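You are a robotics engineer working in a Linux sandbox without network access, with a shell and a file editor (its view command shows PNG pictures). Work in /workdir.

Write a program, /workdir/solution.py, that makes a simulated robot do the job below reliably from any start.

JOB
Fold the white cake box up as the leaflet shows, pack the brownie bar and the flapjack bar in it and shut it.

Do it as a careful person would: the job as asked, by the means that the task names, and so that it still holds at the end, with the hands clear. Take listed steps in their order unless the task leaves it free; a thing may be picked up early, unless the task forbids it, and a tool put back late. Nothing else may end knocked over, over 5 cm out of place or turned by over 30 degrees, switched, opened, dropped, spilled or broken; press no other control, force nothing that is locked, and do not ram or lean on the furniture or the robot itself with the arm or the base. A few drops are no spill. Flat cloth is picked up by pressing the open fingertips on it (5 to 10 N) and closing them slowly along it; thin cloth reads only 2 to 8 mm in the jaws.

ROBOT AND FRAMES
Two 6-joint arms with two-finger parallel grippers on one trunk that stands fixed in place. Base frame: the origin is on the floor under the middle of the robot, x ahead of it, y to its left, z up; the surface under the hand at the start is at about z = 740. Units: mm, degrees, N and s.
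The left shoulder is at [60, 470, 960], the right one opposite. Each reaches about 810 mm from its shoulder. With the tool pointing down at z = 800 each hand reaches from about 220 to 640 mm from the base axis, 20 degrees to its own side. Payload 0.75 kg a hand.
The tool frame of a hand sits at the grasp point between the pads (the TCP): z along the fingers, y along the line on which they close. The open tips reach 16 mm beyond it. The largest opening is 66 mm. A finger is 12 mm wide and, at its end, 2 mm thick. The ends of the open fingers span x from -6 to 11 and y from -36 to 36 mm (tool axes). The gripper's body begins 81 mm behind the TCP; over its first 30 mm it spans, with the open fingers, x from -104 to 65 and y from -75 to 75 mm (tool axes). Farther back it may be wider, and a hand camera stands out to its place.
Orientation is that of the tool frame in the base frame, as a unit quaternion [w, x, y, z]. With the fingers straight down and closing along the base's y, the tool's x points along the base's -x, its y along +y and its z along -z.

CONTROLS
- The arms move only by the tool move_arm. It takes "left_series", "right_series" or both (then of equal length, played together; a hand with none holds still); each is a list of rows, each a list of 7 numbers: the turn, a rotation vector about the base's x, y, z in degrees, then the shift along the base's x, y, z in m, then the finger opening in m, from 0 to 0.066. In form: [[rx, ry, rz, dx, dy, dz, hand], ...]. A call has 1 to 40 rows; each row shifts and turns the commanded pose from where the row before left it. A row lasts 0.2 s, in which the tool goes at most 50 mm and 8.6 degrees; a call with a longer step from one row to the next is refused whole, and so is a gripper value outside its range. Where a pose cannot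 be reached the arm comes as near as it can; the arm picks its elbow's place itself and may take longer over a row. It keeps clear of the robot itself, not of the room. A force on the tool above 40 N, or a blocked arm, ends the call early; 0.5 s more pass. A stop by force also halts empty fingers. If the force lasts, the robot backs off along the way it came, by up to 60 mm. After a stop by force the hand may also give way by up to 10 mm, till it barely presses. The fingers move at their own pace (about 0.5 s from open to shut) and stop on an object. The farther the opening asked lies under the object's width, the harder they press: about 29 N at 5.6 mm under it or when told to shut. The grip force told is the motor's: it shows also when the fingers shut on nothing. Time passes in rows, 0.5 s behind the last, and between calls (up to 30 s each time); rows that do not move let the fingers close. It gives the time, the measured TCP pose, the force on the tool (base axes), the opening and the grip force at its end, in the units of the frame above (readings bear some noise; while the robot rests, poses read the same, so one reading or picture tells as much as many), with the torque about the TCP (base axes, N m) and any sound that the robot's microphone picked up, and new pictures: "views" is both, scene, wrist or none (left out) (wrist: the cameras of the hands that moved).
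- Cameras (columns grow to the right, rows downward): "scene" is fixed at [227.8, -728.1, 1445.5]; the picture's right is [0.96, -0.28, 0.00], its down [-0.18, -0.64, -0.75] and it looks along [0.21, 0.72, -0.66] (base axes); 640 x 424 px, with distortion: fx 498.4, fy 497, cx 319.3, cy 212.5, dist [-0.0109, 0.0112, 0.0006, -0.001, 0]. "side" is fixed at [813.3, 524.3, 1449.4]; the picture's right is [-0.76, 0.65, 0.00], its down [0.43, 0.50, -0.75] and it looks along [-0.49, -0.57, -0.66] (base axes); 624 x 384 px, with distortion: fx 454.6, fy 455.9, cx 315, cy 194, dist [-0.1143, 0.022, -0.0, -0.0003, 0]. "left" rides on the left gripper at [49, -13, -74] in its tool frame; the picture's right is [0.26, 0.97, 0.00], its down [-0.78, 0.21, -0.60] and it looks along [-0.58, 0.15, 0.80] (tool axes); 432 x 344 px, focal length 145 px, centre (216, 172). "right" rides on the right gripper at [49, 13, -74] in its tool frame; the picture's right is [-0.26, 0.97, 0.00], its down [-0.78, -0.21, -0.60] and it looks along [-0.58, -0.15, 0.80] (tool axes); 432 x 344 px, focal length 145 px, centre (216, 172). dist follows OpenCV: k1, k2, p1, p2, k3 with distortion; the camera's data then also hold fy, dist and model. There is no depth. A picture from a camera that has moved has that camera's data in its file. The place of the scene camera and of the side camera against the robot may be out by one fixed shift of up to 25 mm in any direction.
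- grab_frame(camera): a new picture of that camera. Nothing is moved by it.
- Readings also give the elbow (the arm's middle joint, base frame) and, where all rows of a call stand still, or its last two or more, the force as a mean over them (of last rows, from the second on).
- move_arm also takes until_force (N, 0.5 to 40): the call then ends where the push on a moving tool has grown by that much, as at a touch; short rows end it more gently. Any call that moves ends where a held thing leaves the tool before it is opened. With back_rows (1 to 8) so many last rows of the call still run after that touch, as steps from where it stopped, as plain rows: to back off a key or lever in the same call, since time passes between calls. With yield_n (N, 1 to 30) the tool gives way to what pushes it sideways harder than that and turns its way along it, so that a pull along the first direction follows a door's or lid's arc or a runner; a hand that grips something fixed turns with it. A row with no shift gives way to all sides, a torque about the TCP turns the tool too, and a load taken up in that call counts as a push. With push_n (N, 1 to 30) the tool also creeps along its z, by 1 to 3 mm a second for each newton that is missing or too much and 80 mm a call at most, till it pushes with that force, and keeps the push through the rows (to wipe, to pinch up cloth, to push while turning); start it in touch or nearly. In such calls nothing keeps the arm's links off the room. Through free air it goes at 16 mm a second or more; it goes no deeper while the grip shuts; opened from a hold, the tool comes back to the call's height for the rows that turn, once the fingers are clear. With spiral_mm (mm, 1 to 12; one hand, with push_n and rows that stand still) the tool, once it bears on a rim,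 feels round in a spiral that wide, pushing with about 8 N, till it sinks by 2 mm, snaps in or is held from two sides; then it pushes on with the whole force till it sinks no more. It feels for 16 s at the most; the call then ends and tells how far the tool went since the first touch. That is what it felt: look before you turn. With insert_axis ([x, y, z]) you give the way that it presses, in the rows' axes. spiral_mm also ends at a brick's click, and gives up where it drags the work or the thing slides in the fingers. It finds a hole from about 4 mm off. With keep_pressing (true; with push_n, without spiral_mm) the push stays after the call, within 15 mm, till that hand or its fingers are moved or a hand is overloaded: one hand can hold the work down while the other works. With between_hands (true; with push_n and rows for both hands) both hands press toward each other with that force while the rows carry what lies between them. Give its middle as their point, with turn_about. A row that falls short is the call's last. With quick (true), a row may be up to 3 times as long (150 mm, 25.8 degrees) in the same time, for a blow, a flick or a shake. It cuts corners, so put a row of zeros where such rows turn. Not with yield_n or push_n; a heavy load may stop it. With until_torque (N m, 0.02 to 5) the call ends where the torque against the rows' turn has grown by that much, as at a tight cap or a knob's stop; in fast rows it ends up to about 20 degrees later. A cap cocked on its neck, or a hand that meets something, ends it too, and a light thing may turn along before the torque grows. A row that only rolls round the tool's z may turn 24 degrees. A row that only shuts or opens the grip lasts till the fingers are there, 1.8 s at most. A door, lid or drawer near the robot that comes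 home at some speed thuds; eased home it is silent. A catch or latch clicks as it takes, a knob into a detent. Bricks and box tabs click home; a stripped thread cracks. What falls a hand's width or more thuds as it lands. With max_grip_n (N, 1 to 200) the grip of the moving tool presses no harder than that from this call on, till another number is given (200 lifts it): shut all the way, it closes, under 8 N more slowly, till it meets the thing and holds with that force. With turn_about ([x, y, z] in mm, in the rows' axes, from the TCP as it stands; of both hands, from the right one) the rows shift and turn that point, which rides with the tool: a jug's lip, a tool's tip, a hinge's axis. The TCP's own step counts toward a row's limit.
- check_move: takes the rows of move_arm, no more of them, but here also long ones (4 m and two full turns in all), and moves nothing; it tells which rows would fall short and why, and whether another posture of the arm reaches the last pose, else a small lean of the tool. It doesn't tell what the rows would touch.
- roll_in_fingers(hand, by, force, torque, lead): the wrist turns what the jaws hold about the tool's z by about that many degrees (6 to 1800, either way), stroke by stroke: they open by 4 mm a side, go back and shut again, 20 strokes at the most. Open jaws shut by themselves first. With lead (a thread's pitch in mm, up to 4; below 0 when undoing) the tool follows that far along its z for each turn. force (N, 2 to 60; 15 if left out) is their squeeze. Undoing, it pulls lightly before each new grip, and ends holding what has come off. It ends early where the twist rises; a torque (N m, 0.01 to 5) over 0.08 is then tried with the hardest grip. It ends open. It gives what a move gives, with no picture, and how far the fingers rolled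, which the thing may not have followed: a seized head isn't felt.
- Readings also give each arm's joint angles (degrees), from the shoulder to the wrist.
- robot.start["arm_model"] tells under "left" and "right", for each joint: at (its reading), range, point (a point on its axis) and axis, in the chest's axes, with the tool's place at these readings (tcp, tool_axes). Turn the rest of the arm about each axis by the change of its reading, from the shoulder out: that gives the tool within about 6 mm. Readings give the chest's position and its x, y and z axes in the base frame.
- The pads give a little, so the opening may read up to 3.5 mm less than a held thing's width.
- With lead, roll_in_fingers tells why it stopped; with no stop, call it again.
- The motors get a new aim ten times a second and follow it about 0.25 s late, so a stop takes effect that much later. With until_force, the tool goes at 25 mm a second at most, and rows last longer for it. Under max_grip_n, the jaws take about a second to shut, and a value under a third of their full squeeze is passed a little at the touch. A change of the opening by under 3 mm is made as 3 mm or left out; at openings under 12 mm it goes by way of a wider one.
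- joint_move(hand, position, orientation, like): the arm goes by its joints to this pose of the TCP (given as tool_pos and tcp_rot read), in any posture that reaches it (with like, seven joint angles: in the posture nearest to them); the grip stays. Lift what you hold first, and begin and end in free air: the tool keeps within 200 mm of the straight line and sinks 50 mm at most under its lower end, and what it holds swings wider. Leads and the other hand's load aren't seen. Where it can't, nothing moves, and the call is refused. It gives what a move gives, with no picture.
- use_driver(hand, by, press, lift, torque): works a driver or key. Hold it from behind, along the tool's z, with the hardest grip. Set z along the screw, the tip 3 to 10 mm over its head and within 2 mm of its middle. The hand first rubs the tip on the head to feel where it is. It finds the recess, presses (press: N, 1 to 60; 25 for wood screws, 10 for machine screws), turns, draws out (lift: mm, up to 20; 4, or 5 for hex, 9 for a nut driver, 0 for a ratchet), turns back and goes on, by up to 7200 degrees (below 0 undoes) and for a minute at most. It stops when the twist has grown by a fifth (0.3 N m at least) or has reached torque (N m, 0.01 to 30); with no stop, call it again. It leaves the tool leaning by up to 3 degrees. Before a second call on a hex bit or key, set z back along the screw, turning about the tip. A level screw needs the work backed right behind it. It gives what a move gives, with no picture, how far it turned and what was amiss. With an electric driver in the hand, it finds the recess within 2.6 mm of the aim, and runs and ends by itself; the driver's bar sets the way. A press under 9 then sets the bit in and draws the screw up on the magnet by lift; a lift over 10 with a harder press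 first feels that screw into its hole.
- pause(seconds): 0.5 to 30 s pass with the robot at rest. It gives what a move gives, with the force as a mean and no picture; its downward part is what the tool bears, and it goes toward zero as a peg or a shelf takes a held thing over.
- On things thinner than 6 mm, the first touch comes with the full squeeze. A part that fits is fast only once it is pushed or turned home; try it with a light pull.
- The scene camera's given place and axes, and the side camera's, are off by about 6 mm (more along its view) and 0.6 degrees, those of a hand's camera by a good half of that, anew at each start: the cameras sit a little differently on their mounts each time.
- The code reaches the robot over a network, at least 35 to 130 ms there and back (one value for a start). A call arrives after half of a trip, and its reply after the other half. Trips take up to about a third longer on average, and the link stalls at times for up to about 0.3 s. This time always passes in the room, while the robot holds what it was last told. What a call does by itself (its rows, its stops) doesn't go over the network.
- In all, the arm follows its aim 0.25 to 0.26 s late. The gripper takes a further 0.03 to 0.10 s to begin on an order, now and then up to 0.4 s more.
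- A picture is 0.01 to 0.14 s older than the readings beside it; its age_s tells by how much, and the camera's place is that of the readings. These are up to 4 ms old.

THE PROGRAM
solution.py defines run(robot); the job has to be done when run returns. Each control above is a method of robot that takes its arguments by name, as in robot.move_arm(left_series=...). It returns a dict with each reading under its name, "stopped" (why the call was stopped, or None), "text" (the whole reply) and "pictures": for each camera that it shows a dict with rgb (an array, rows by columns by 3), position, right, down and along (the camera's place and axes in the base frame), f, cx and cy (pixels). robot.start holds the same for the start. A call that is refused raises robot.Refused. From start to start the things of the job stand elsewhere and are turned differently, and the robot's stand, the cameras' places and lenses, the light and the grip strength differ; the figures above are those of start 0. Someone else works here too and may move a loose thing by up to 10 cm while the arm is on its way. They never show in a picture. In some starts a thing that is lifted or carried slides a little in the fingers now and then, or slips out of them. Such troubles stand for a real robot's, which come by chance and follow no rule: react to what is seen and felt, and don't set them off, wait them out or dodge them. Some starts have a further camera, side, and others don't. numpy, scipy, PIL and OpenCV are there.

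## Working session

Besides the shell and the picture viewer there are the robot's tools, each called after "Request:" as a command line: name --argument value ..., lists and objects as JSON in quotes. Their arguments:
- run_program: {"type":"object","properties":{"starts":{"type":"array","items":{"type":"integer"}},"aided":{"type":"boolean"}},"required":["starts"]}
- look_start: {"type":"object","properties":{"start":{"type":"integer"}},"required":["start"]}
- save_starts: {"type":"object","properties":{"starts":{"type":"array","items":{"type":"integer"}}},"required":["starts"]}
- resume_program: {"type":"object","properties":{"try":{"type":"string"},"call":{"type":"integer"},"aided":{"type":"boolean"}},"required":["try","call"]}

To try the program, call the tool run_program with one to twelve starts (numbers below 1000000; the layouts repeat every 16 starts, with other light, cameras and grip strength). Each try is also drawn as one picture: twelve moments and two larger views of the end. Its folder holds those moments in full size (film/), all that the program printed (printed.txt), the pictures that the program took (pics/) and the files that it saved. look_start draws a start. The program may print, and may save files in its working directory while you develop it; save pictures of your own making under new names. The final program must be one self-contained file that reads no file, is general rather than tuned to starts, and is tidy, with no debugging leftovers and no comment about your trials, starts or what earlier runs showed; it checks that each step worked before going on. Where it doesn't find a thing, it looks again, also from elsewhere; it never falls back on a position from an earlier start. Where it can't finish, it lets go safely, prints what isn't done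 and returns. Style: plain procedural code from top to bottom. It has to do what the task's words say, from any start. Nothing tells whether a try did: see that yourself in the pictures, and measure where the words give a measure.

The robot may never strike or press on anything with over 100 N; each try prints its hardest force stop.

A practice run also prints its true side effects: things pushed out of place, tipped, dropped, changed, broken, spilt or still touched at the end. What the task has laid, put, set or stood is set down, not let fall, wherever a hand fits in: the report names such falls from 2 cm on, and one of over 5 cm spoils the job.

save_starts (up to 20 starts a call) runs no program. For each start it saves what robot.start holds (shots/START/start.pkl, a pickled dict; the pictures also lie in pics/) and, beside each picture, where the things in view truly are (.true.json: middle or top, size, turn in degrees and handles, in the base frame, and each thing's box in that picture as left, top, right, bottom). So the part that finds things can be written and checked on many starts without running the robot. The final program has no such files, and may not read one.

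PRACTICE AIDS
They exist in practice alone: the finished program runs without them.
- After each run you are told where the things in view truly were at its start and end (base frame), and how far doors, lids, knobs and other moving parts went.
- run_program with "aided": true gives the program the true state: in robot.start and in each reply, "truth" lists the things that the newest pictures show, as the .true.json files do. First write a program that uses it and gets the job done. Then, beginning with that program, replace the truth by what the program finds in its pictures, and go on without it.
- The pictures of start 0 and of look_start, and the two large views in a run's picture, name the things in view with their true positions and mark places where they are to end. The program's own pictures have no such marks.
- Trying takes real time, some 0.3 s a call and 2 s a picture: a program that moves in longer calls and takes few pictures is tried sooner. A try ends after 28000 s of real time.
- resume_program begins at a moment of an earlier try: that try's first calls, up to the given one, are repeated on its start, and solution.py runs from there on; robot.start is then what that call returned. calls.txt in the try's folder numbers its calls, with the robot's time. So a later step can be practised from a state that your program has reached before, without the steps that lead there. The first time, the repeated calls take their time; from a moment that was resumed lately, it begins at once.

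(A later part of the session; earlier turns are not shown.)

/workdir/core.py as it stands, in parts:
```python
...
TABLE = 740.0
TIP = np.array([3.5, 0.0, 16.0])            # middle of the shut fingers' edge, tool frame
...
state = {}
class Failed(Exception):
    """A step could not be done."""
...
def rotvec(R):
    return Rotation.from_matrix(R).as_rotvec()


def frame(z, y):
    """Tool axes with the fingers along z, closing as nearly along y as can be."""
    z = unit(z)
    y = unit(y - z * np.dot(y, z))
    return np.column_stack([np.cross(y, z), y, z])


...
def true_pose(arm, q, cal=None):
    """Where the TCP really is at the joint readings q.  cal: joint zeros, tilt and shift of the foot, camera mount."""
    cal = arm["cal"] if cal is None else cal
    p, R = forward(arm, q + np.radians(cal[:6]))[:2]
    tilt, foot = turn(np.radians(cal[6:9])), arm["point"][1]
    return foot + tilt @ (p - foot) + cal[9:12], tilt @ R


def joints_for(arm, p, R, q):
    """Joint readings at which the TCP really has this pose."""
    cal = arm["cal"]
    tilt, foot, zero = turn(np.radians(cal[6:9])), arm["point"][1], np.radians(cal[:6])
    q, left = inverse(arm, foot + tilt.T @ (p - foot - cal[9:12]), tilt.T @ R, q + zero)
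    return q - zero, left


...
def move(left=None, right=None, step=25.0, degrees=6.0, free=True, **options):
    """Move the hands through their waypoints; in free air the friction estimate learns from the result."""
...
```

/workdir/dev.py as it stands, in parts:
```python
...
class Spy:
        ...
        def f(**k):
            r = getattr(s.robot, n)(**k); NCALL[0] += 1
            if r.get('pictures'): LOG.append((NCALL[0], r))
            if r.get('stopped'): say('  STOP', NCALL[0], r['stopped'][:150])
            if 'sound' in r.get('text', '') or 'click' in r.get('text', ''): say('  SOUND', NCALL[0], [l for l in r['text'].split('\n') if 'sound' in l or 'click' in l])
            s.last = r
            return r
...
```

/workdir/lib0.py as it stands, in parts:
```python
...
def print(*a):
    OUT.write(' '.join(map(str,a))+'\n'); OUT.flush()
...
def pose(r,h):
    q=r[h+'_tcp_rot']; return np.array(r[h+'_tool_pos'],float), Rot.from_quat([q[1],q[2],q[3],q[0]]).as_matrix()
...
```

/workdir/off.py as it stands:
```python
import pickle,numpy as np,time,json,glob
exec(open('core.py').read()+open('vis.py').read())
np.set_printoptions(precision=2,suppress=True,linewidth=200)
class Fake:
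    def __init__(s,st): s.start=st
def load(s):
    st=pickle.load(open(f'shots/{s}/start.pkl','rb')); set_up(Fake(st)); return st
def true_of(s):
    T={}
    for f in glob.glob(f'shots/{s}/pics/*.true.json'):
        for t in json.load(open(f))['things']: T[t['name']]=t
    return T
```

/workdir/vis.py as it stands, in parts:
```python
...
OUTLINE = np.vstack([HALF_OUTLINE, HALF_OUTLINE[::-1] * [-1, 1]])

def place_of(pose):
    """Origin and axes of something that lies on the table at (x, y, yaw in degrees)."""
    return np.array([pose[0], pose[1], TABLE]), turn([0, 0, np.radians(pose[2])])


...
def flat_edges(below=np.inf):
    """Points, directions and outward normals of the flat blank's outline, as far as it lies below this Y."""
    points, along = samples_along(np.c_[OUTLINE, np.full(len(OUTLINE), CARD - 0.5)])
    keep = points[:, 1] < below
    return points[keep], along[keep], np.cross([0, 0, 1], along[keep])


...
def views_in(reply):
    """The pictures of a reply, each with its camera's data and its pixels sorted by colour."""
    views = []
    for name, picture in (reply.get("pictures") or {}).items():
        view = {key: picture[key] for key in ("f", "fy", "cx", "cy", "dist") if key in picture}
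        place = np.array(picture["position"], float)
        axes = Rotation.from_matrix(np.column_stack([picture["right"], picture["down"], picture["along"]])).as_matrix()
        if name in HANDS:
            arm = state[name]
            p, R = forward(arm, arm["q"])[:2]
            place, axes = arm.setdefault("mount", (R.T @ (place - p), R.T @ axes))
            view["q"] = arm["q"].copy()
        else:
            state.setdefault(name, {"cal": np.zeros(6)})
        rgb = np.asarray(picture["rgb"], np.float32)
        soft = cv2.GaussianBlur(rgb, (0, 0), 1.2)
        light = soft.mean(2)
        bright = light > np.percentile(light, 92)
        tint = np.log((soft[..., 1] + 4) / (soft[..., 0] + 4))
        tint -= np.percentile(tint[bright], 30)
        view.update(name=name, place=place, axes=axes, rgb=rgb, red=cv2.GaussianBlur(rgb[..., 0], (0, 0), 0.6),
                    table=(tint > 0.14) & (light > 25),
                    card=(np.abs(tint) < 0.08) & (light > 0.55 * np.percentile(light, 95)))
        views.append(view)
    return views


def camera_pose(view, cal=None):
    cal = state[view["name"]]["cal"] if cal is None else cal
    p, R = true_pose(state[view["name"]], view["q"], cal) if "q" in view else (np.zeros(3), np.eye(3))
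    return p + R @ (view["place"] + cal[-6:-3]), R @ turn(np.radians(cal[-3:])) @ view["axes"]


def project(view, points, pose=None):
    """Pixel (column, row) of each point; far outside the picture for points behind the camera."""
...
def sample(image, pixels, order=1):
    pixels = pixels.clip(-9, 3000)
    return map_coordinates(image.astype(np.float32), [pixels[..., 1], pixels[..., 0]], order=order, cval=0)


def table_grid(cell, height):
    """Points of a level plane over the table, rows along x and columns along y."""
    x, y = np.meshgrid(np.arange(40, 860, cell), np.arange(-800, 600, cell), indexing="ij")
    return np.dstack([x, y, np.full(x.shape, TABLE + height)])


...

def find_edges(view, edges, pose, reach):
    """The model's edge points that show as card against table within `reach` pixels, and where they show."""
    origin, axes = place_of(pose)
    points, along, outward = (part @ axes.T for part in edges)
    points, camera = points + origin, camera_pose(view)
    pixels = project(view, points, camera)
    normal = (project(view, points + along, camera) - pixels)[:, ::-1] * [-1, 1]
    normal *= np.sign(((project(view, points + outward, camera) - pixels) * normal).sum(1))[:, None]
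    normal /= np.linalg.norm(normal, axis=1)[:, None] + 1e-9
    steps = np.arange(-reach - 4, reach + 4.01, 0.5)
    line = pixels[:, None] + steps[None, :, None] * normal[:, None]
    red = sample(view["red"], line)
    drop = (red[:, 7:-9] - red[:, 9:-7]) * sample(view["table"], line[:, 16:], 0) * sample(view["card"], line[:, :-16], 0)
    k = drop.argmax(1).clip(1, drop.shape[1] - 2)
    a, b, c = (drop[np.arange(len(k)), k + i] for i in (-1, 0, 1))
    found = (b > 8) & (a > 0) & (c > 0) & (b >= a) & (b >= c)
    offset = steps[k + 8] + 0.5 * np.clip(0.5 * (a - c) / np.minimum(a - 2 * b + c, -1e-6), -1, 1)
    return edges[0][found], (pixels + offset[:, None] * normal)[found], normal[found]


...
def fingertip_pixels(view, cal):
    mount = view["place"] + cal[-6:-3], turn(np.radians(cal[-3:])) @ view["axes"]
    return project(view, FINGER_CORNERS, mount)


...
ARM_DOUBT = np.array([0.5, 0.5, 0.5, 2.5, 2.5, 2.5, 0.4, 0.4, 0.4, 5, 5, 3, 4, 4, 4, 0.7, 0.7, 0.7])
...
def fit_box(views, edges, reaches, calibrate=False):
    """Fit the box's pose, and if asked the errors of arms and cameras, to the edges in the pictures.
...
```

```bash
cd /workdir && cat > t2.py <<'E'
from off import *
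tiles=[]
for s in range(16):
    st=load(s); T=true_of(s); V=views_in(st)
    for n in ('brownie bar','flapjack bar'):
        c=np.array([T[n]['centre']]); best=None
        for v in V:
            u=project(v,c)[0]; k=v['f']/np.linalg.norm(camera_pose(v)[0]-c[0]); r=int(75*k)
            if r<u[0]<v['rgb'].shape[1]-r and r<u[1]<v['rgb'].shape[0]-r:
                im=v['rgb'][int(u[1])-r:int(u[1])+r,int(u[0])-r:int(u[0])+r]; q=k*((im.mean(2)>45).mean())**3
                if best is None or q>best[0]: best=(q,im)
        tiles.append(cv2.resize(best[1],(150,150),interpolation=cv2.INTER_CUBIC)[...,::-1])
    if s in(0,5): print(T['brownie bar'],T['flapjack bar'])
cv2.imwrite('v/a.png',np.vstack([np.hstack(tiles[i:i+8]) for i in range(0,32,8)]))
print([ (true_of(s)['brownie bar']['size'],true_of(s)['flapjack bar']['size']) for s in range(0,16,3)]); print(np.degrees(state['right']['range']), state['left']['axis'], state['right']['axis'])
E
python3 t2.py
```

```text
{'name': 'brownie bar', 'centre': [340.0, 301.0, 749.0], 'size': [46.0, 100.0, 18.0], 'yaw': -92.0, 'tilt': 0, 'foot_top_z': [740.0, 758.0], 'box': [243, 68, 281, 123]} {'name': 'flapjack bar', 'centre': [527.0, 154.0, 749.0], 'size': [46.0, 100.0, 18.0], 'yaw': -102.0, 'tilt': 0, 'foot_top_z': [740.0, 758.0], 'box': [173, 138, 200, 174]}
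{'name': 'brownie bar', 'centre': [314.0, 228.0, 749.0], 'size': [46.0, 100.0, 18.0], 'yaw': 164.0, 'tilt': 0, 'foot_top_z': [740.0, 758.0], 'box': [230, 73, 279, 116]} {'name': 'flapjack bar', 'centre': [477.0, 253.0, 749.0], 'size': [46.0, 100.0, 18.0], 'yaw': 139.0, 'tilt': 0, 'foot_top_z': [740.0, 758.0], 'box': [225, 140, 255, 173]}
[([46.0, 100.0, 18.0], [46.0, 100.0, 18.0]), ([46.0, 100.0, 18.0], [46.0, 100.0, 18.0]), ([46.0, 100.0, 18.0], [46.0, 100.0, 18.0]), ([46.0, 100.0, 18.0], [46.0, 100.0, 18.0]), ([46.0, 100.0, 18.0], [46.0, 100.0, 18.0]), ([46.0, 100.0, 18.0], [46.0, 100.0, 18.0])]
[[-175.  175.]
 [-104.   70.]
 [   2.  178.]
 [-175.  175.]
 [-105.  126.]
 [-175.  175.]] [[ 0.    0.   -1.  ]
 [ 0.78  0.63  0.  ]
 [ 0.78  0.63  0.  ]
 [-0.63  0.78  0.04]
 [ 0.78  0.63 -0.  ]
 [ 0.01 -0.01  1.  ]] [[ 0.    0.    1.  ]
 [-0.8   0.6   0.  ]
 [-0.8   0.6   0.  ]
 [ 0.6   0.8  -0.05]
 [-0.8   0.6   0.  ]
 [-0.01 -0.01 -1.  ]][ WARN:0@1.564] global loadsave.cpp:1063 imwrite_ Unsupported depth image for selected encoder is fallbacked to CV_8U.
```

View /workdir/v/a.png

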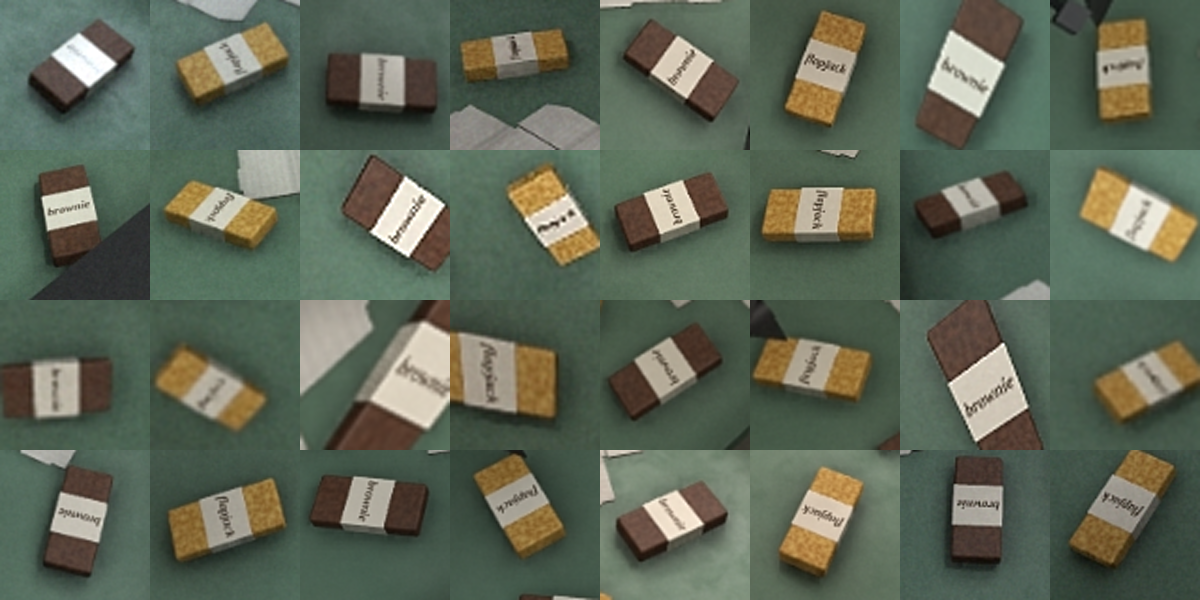

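```bash
cd /workdir && python3 - <<'E'
s=open('vis.py').read()
s=s.replace('''        tint -= np.percentile(tint[bright], 30)
''','''        tint -= np.percentile(tint[bright], 30)
        blue = np.log((soft[..., 2] + 4) / (soft[..., 1] + 4))
        blue -= np.median(blue[bright & (np.abs(tint) < 0.05)])
''')
s=s.replace('''                    card=(np.abs(tint) < 0.08) & (light > 0.55 * np.percentile(light, 95)))''','''                    card=(np.abs(tint) < 0.08) & (light > 0.55 * np.percentile(light, 95)),
                    brownie=(tint < -0.15) & (blue > -0.3) & (light > 20), flapjack=(tint < -0.06) & (blue < -0.4))''')
a=s.index('def table_grid'); b=s.index('def find_edges')
s=s[:a]+'''def table_grid(middle, reach, cell):
    """Points on the table round (x, y), rows along x and columns along y."""
    x, y = np.meshgrid(*(np.arange(m - r, m + r, cell) for m, r in zip(middle, reach)), indexing="ij")
    return np.dstack([x, y, np.full(x.shape, TABLE)])


def best_match(seen, grid, shapes, margin, yaws):
    """Score and pose (x, y, yaw) at which `seen` is highest inside the shapes and lowest round them."""
    cell = grid[1, 0, 0] - grid[0, 0, 0]
    reach = int((np.linalg.norm(np.vstack(shapes), axis=1).max() + margin) / cell) + 1
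    seen = np.pad(seen.astype(np.float32), reach)
    disc = cv2.getStructuringElement(cv2.MORPH_ELLIPSE, (2 * int(margin / cell) + 1,) * 2)
    best = (-np.inf, None)
    for yaw in yaws:
        inside = np.zeros((2 * reach + 1, 2 * reach + 1), np.uint8)
        for shape in shapes:
            corners = shape @ place_of((0, 0, yaw))[1][:2, :2].T / cell + reach
            cv2.fillPoly(inside, [np.round(corners[:, ::-1] * 16).astype(np.int32)], 1, shift=4)
        around = cv2.dilate(inside, disc) - inside
        score = cv2.matchTemplate(seen, (inside / inside.sum() - around / around.sum()).astype(np.float32), cv2.TM_CCORR)
        spot = np.unravel_index(score.argmax(), score.shape)
        if score[spot] > best[0]:
            best = (score[spot], np.array([*grid[spot][:2], yaw]))
    return best


def search_bar(views, name, near=None, floor=0.0):
    """Score (1 at best) and pose of a bar's two coloured ends; its length lies along the pose's Y."""
    def match(grid, yaws):
        seen, count = 0.0, 0.0
        for view in views:
            low, high = (project(view, grid + [0, 0, floor + height]) for height in (1, BAR[2] - 1))
            colour = np.minimum(sample(view[name], low), sample(view[name], high))
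            other = np.maximum(*(sample(view["table"] | view["card"], pixels) for pixels in (low, high)))
            weight = view["f"] / np.linalg.norm(grid - camera_pose(view)[0], axis=2)
            seen, count = seen + colour * weight, count + np.maximum(colour, other) * weight
        return best_match(seen / (count + 0.05), grid, [BAR_END, -BAR_END], 10, yaws)

    rough = match(table_grid(*((near[:2], (150, 150)) if near is not None else ((450, 0), (330, 560))), 4.0), range(0, 180, 10))[1]
    return match(table_grid(rough[:2], (75, 75), 1.0), rough[2] + np.arange(-10, 10.1, 1.0))


# ---------------------------------------------------------------- finding and measuring the box

def search_blank(views):
    """Score and rough pose of the flat blank: where its outline has card inside and table outside."""
    grid = table_grid((450, -100), (410, 700), 5.0)
    seen = sum(sample(view["card"] * 1.0 - view["table"], project(view, grid), 0) for view in views)
    return best_match(np.clip(seen, -1.5, 1.5), grid, [OUTLINE], 25, range(-180, 180, 4))


'''+s[b:]
s=s.replace('''

def place_of''','''BAR = np.array([46.0, 100.0, 18.0])
BAR_END = np.array([(-23, 19), (23, 19), (23, 50), (-23, 50)], float)


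def place_of''',1)
open('vis.py','w').write(s)
E
cat > t1.py <<'E'
from off import *
for s in range(16):
    st=load(s); V=views_in(st); t=time.time(); sc,pose=search_blank(V); T=true_of(s); b=T['white cake box']; tr=np.array([*b['centre'][:2],(b['yaw']+360)%360-180])
    state['box']=pose; n=fit_box(V,flat_edges(),(20,14,9,5,3,3),True); o=[]; t1=time.time()
    for k in('brownie','flapjack'):
        q,p=search_bar(V,k); b=T[k+' bar']; o+=[round(q,2),np.r_[p[:2]-b['centre'][:2]-(state['box']-tr)[:2],(p[2]-b['yaw']+90)%180-90].round()]
    print(s,round(sc,2),n,state['box']-tr,*o,round(time.time()-t1,1))
E
python3 t1.py
```

```text
0 2.27 728 [-12.27   2.01   0.15] 0.62 [ 0.  3. -2.] 0.72 [-1.  2. -1.] 0.2
1 2.42 685 [3.19 2.87 0.28] 0.69 [-3.  2. -1.] 0.76 [-1.  2.  1.] 0.2
2 2.47 700 [ 0.87 -5.84 -0.08] 0.69 [0. 3. 2.] 0.73 [2. 1. 0.] 0.2
3 2.53 653 [-1.26  5.04 -0.57] 0.67 [1. 1. 2.] 0.73 [ 1.  1. -1.] 0.2
4 2.17 583 [-3.97  5.36  0.03] 0.64 [-0.  2.  2.] 0.67 [ 1. -0. -1.] 0.3
5 2.52 710 [ 4.2  -1.23 -0.55] 0.56 [2. 2. 0.] 0.61 [ 3.  0. -1.] 0.2
6 1.77 478 [0.44 2.1  0.21] 0.64 [1. 1. 2.] 0.71 [2. 2. 1.] 0.2
7 2.41 633 [-0.2  -0.13 -0.48] 0.65 [ 1.  1. -2.] 0.67 [0. 1. 3.] 0.2
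8 2.53 697 [-0.59 -1.31 -0.49] 0.48 [ 1.  1. -1.] 0.5 [ 1. -1.  1.] 0.2
9 2.02 503 [-10.14   9.7    0.47] 0.47 [-1.  1. -1.] 0.29 [ 27. -35.   0.] 0.2
10 2.53 617 [ 1.74 -0.31 -0.2 ] 0.67 [-1.  1. -1.] 0.69 [-1.  1.  0.] 0.2
11 2.0 462 [ 1.08 -3.31 -0.5 ] 0.74 [-0.  2.  3.] 0.73 [1. 1. 1.] 0.2
12 2.17 521 [-0.33 -0.92  0.  ] 0.66 [ 0.  1. -1.] 0.73 [1. 1. 0.] 0.2
13 1.82 604 [5.27 0.21 0.74] 0.6 [-0.  1. -2.] 0.68 [-1.  2.  1.] 0.2
14 2.44 749 [ 1.36 -2.6  -0.02] 0.62 [-2.  1.  2.] 0.66 [-0.  3.  2.] 0.2
15 2.07 681 [0.7  1.07 0.03] 0.65 [-1.  1. -1.] 0.74 [0. 2. 0.] 0.2
```

```bash
cd /workdir && cat >> core.py <<'E'


def posture(hand, pose):
    """Joint angles for a pose with the wrist bent the usual way, or None if it is out of reach."""
    arm = state[hand]
    for roll in (0.0, 2.0, -2.0):
        q, left = joints_for(arm, *pose[:2], np.array([0.9, 0.4, 1.3, 0.0, 1.0, roll]))
        if left < 0.5 and q[4] > 0.15 and q[2] > 0.3 and abs(q[3]) < 2.4 and abs(q[5]) < 2.95:
            return q
    return None


def swing(hand, pose, start=None):
    """Waypoints that take the arm to a pose by its joints."""
    arm = state[hand]
    q0 = joints_for(arm, *(start or arm["goal"])[:2], arm["q"])[0]
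    q1 = posture(hand, pose)
    if q1 is None:
        raise Failed("the %s hand can't reach %s" % (hand, np.round(pose[0])))
    count = int(np.abs(q1 - q0).max() / 0.1) + 1
    return [(*true_pose(arm, q0 + (q1 - q0) * (i + 1) / count), pose[2]) for i in range(count)]


def raised(pose, height):
    """The pose with its fingertips at least this high over the table."""
    p, R = pose[:2]
    return p + [0, 0, max(0.0, TABLE + height - (p + R @ TIP)[2])], R, pose[2] if len(pose) > 2 else None


def travel(hand, pose, height=110.0, **options):
    """Go up to a safe height, across, and down to the pose."""
    up = raised(state[hand]["goal"], height)
    return move(**{hand: [up] + swing(hand, raised(pose, height), up) + [pose]}, step=35, degrees=8, **options)
E
cat > dry.py <<'E'
# offline kinematic stand-in for the robot, with a rough clearance model
import pickle,sys,numpy as np
def hand_balls(p,R,w):
    B=[]
    for s in(-1,1):
        for z,r in((13,3),(5,6),(-8,9),(-25,13),(-45,17),(-68,21)): B.append((3,s*(w/2+r),z,r))
    for y in range(-60,61,20): B.append((0,y,-97,20))
    for y in(-14,14): B+=[(50,y,-84,19),(30,y,-100,16),(-92,y,-115,22),(-60,y,-115,16)]
    for z in(-125,-160,-200): B.append((0,0,z,36))
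    B=np.array(B,float); return p+B[:,:3]@R.T,B[:,3]
def balls(g,hand,q=None,w=None):
    arm=g['state'][hand]; q=arm['q'] if q is None else q; p,R=g['true_pose'](arm,q); P=g['forward'](arm,q)[2]
    c,r=hand_balls(p,R,arm['opening'] if w is None else w); t=np.linspace(0,1,7)[:,None]
    return np.vstack([c,P[2]+t*(P[4]-P[2])]),np.r_[r,np.full(7,36.)]
def gap(a,b): return (np.linalg.norm(a[0][:,None]-b[0][None],axis=2)-a[1][:,None]-b[1][None]).min()
def room(b):
    c,r=b; body=np.arange(len(r))>=12
    plate=(np.hypot(np.maximum(c[:,0]-190,0),np.maximum(c[:,2]-835,0))-r).min()
    leaf=(np.maximum((545-c[:,0])*.81+(c[:,2]-740)*.59,c[:,2]-1005)-r).min()
    return plate,leaf,(c[body,2]-740-r[body]).min()
class Dry:
    class Refused(Exception): pass
    def __init__(s,g,st=10):
        s.g=g; s.start=pickle.load(open(f'/workdir/shots/{st}/start.pkl','rb')); s.q=None; s.t=0; s.reset(); s.extra=None
    def reset(s): s.worst=np.full(5,999.); s.q5=999; s.q6=0; s.q3=999; s.q4=0
    def report(s,tag):
        print(f'{tag:28s} t={s.t:.0f} hands {s.worst[0]:.0f} plate {s.worst[1]:.0f} leaf {s.worst[2]:.0f} table {s.worst[3]:.0f} extra {s.worst[4]:.0f} q3>{s.q3:.0f} |q4|<{s.q4:.0f} q5>{s.q5:.0f} |q6|<{s.q6:.0f}'); s.reset()
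    def move_arm(s,left_series=None,right_series=None,**k):
        g=s.g; S=g['state']
        if s.q is None: s.q={h:S[h]['aim'].copy() for h in g['HANDS']}; s.w={h:66. for h in g['HANDS']}
        ser={h:v for h,v in(('left',left_series),('right',right_series)) if v}; n=len(list(ser.values())[0]); s.t+=n*.2+.6; assert n<=40
        cmd={h:g['forward'](S[h],s.q[h])[:2] for h in ser}
        for i in range(n):
            for h,rows in ser.items():
                r=np.array(rows[i]); assert np.linalg.norm(r[:3])<=8.6 and np.linalg.norm(r[3:6])<=.05
                cmd[h]=(cmd[h][0]+r[3:6]*1000,g['turn'](np.radians(r[:3]))@cmd[h][1]); s.q[h],e=g['inverse'](S[h],*cmd[h],s.q[h]); s.w[h]=r[6]*1000
                if e>1: print('SHORT',h,e)
                d=np.degrees(s.q[h]); s.q5=min(s.q5,d[4]); s.q6=max(s.q6,abs(d[5])); s.q3=min(s.q3,d[2]); s.q4=max(s.q4,abs(d[3]))
            b={h:balls(g,h,s.q[h],s.w[h]) for h in s.q}
            for h in ser: s.worst=np.minimum(s.worst,[gap(b['left'],b['right']),*room(b[h]),s.extra(b[h]) if s.extra else 999])
        return s.reply()
    def reply(s):
        g=s.g; r={'stopped':None,'text':'','pictures':{}}
        for h in s.q:
            p,R=g['forward'](g['state'][h],s.q[h])[:2]; x,y,z,w=g['Rotation'].from_matrix(R).as_quat()
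            r.update({h+'_tool_pos':p,h+'_tcp_rot':[w,x,y,z],h+'_joint angles':np.insert(np.degrees(s.q[h]),2,0),h+'_width':s.w[h],h+'_wrist_force':[0,0,0],h+'_grip_force':0})
        return r
    def pause(s,seconds): s.t+=seconds; return s.reply()
    def grab_frame(s,camera): return {'pictures':{}}
E
cat > pickposes.py <<'E'
from off import *
import dry
st=load(10); V=[v for v in views_in(st) if v['name']=='right'][0]; arm=state['right']
LOG=pickle.load(open('runs/004_start10/log.pkl','rb')); free=np.max([r['pictures']['right']['rgb'].mean(2) for t,r,c in LOG if t=='pose' and 'right' in r['pictures']],0)>70
def P(tip,z,y): R=frame(z,y); return np.array(tip,float)+[0,0,TABLE]-R@TIP,R,66
rng=np.random.default_rng(0); E=flat_edges()[0]; cand=[]
def Jcam(q):
    v=dict(V,q=q); C,R=camera_pose(v,np.zeros(18)); J=np.zeros((6,21))
    for i in range(18):
        C1,R1=camera_pose(v,np.eye(18)[i]*.01); J[:,3+i]=np.r_[(C1+R1[:,2]*130-C-R[:,2]*130)/.4,np.degrees(rotvec(R1@R.T))/.13]/.01
    c=C+R[:,2]*130-[385,0,0]; J[0,0]=J[1,1]=-1/.4; J[:3,2]=-np.cross([0,0,1],c)*.01745/.4; J[5,2]=-1/.13
    return J
while len(cand)<500:
    tip=[rng.integers(30,48)*10,rng.integers(-26,6)*10,rng.choice([80,120,160])]; z=[rng.integers(-3,4)*.2,rng.integers(-3,5)*.2,-1]; a=rng.choice([-135,-90,-45,0,45,90]); y=[np.sin(np.radians(a)),np.cos(np.radians(a)),0]
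    p=P(tip,z,y); q=posture('right',p)
    if q is None or q[4]<.4 or q[2]<.55 or abs(q[5])>2.7 or abs(q[3])>1.6: continue
    b=dry.balls(globals(),'right',q); rm=dry.room(b)
    if min(rm)<45: continue
    n=[]
    for m in (1,-1):
        u=project(dict(V,q=q),(E*[1,m,1])+[385,0,740]); n.append(sample(free,u,0).sum())
    if min(n)>95: cand.append((tip,z,a,Jcam(q),np.degrees(q),n))
work=[P(t,z,y) for t,z,y in(((250,-30,3),(0,0,-1),(1,0,0)),((490,-60,3),(0,0,-1),(1,0,0)),((310,-100,30),(0,0,-1),(1,0,0)),((460,-100,30),(0,0,-1),(1,0,0)),((385,-220,3),(0,0,-1),(0,1,0)),((385,-90,50),(0,.8,-1),(0,1,0)),((385,40,3),(0,.5,-1),(1,0,0)))]
W=[]
for p in work:
    q=posture('right',p); J=np.zeros((3,21)); f=lambda c:(lambda p,R:p+R@TIP)(*true_pose(arm,q,c)); t0=f(np.zeros(18))
    for i in range(18): J[:,3+i]=(f(np.eye(18)[i]*.01)-t0)/.01
    J[0,0]=J[1,1]=-1; J[:,2]=-np.cross([0,0,1],t0-[385,0,0])*.01745; W.append(J)
W=np.vstack(W)
for usetips in (0,1):
  H=np.diag(1/np.r_[30,30,10,ARM_DOUBT]**2)
  if usetips:
    J=np.zeros((4,21)); J[:,3:]=np.column_stack([(fingertip_pixels(V,np.eye(18)[i]*.01)-fingertip_pixels(V,np.zeros(18))).ravel()/.01 for i in range(18)])/.6; H+=J.T@J
  H0=H.copy(); ch=[]
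  err=lambda H: np.sqrt(np.diag(W@np.linalg.solve(H,W.T)))
  for it in range(20):
    if len(ch)==7: ch.pop(0)
    H=H0+sum(cand[k][3].T@cand[k][3] for k in ch)
    k=min(range(len(cand)),key=lambda k:(err(H+cand[k][3].T@cand[k][3])**2).sum()); ch.append(k)
  H=H0+sum(cand[k][3].T@cand[k][3] for k in ch); print(usetips,err(H).reshape(-1,3).mean(0))
  for k in ch: print(cand[k][0],np.round(cand[k][1],1),cand[k][2],cand[k][4].round(),cand[k][5])
E
python3 pickposes.py
```

```text
0 [0.21 0.22 0.31]
[np.int64(330), np.int64(-180), np.int64(80)] [ 0.2  0.8 -1. ] 0 [ 33.  13. 134.  87.  26. -50.] [np.float32(169.0), np.float32(186.0)]
[np.int64(380), np.int64(50), np.int64(160)] [ 0.6  0.4 -1. ] -135 [ 65.  34.  76. -27.  42. -57.] [np.float32(97.0), np.float32(155.0)]
[np.int64(460), np.int64(-240), np.int64(120)] [-0.6  0.8 -1. ] 90 [12. 40. 78. 40. 86. 81.] [np.float32(155.0), np.float32(99.0)]
[np.int64(350), np.int64(-190), np.int64(160)] [ 0.6 -0.6 -1. ] -135 [ 64.  22.  99. -39.  78. -56.] [np.float32(198.0), np.float32(159.0)]
[np.int64(440), np.int64(-80), np.int64(160)] [-0.6  0.8 -1. ] -135 [  30.   44.   61.   45.   84. -111.] [np.float32(124.0), np.float32(181.0)]
[np.int64(330), np.int64(40), np.int64(80)] [ 0.4 -0.2 -1. ] 45 [ 71.  57.  43. -24.  84. 117.] [np.float32(175.0), np.float32(138.0)]
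[np.int64(370), np.int64(-160), np.int64(80)] [-0.6 -0.6 -1. ] -90 [ 45.  60.  44.   0. 116. -37.] [np.float32(167.0), np.float32(122.0)]
1 [0.2  0.23 0.29]
[np.int64(460), np.int64(-250), np.int64(160)] [-0.6  0.6 -1. ] -135 [  14.   37.   72.   34.   94. -126.] [np.float32(202.0), np.float32(250.0)]
[np.int64(340), np.int64(-240), np.int64(120)] [ 0.2  0.8 -1. ] 45 [ 21.   3. 137.  68.  34.  16.] [np.float32(158.0), np.float32(108.0)]
[np.int64(460), np.int64(-120), np.int64(80)] [-0.6  0.8 -1. ] -90 [ 25.  51.  64.  45.  80. -88.] [np.float32(151.0), np.float32(205.0)]
[np.int64(360), np.int64(10), np.int64(160)] [ 0.6 -0.4 -1. ] 0 [ 70.  57.  32. -35.  99.  72.] [np.float32(143.0), np.float32(112.0)]
[np.int64(310), np.int64(-120), np.int64(120)] [ 0.6  0.2 -1. ] -135 [ 66.  12. 120. -45.  34. -38.] [np.float32(169.0), np.float32(221.0)]
[np.int64(370), np.int64(-10), np.int64(80)] [-0.6  0.2 -1. ] 90 [ 45.  64.  33.  29.  98. 132.] [np.float32(156.0), np.float32(99.0)]
[np.int64(370), np.int64(-40), np.int64(120)] [ 0.6 -0.6 -1. ] -135 [ 68.  54.  49. -37.  95. -64.] [np.float32(193.0), np.float32(177.0)]
```

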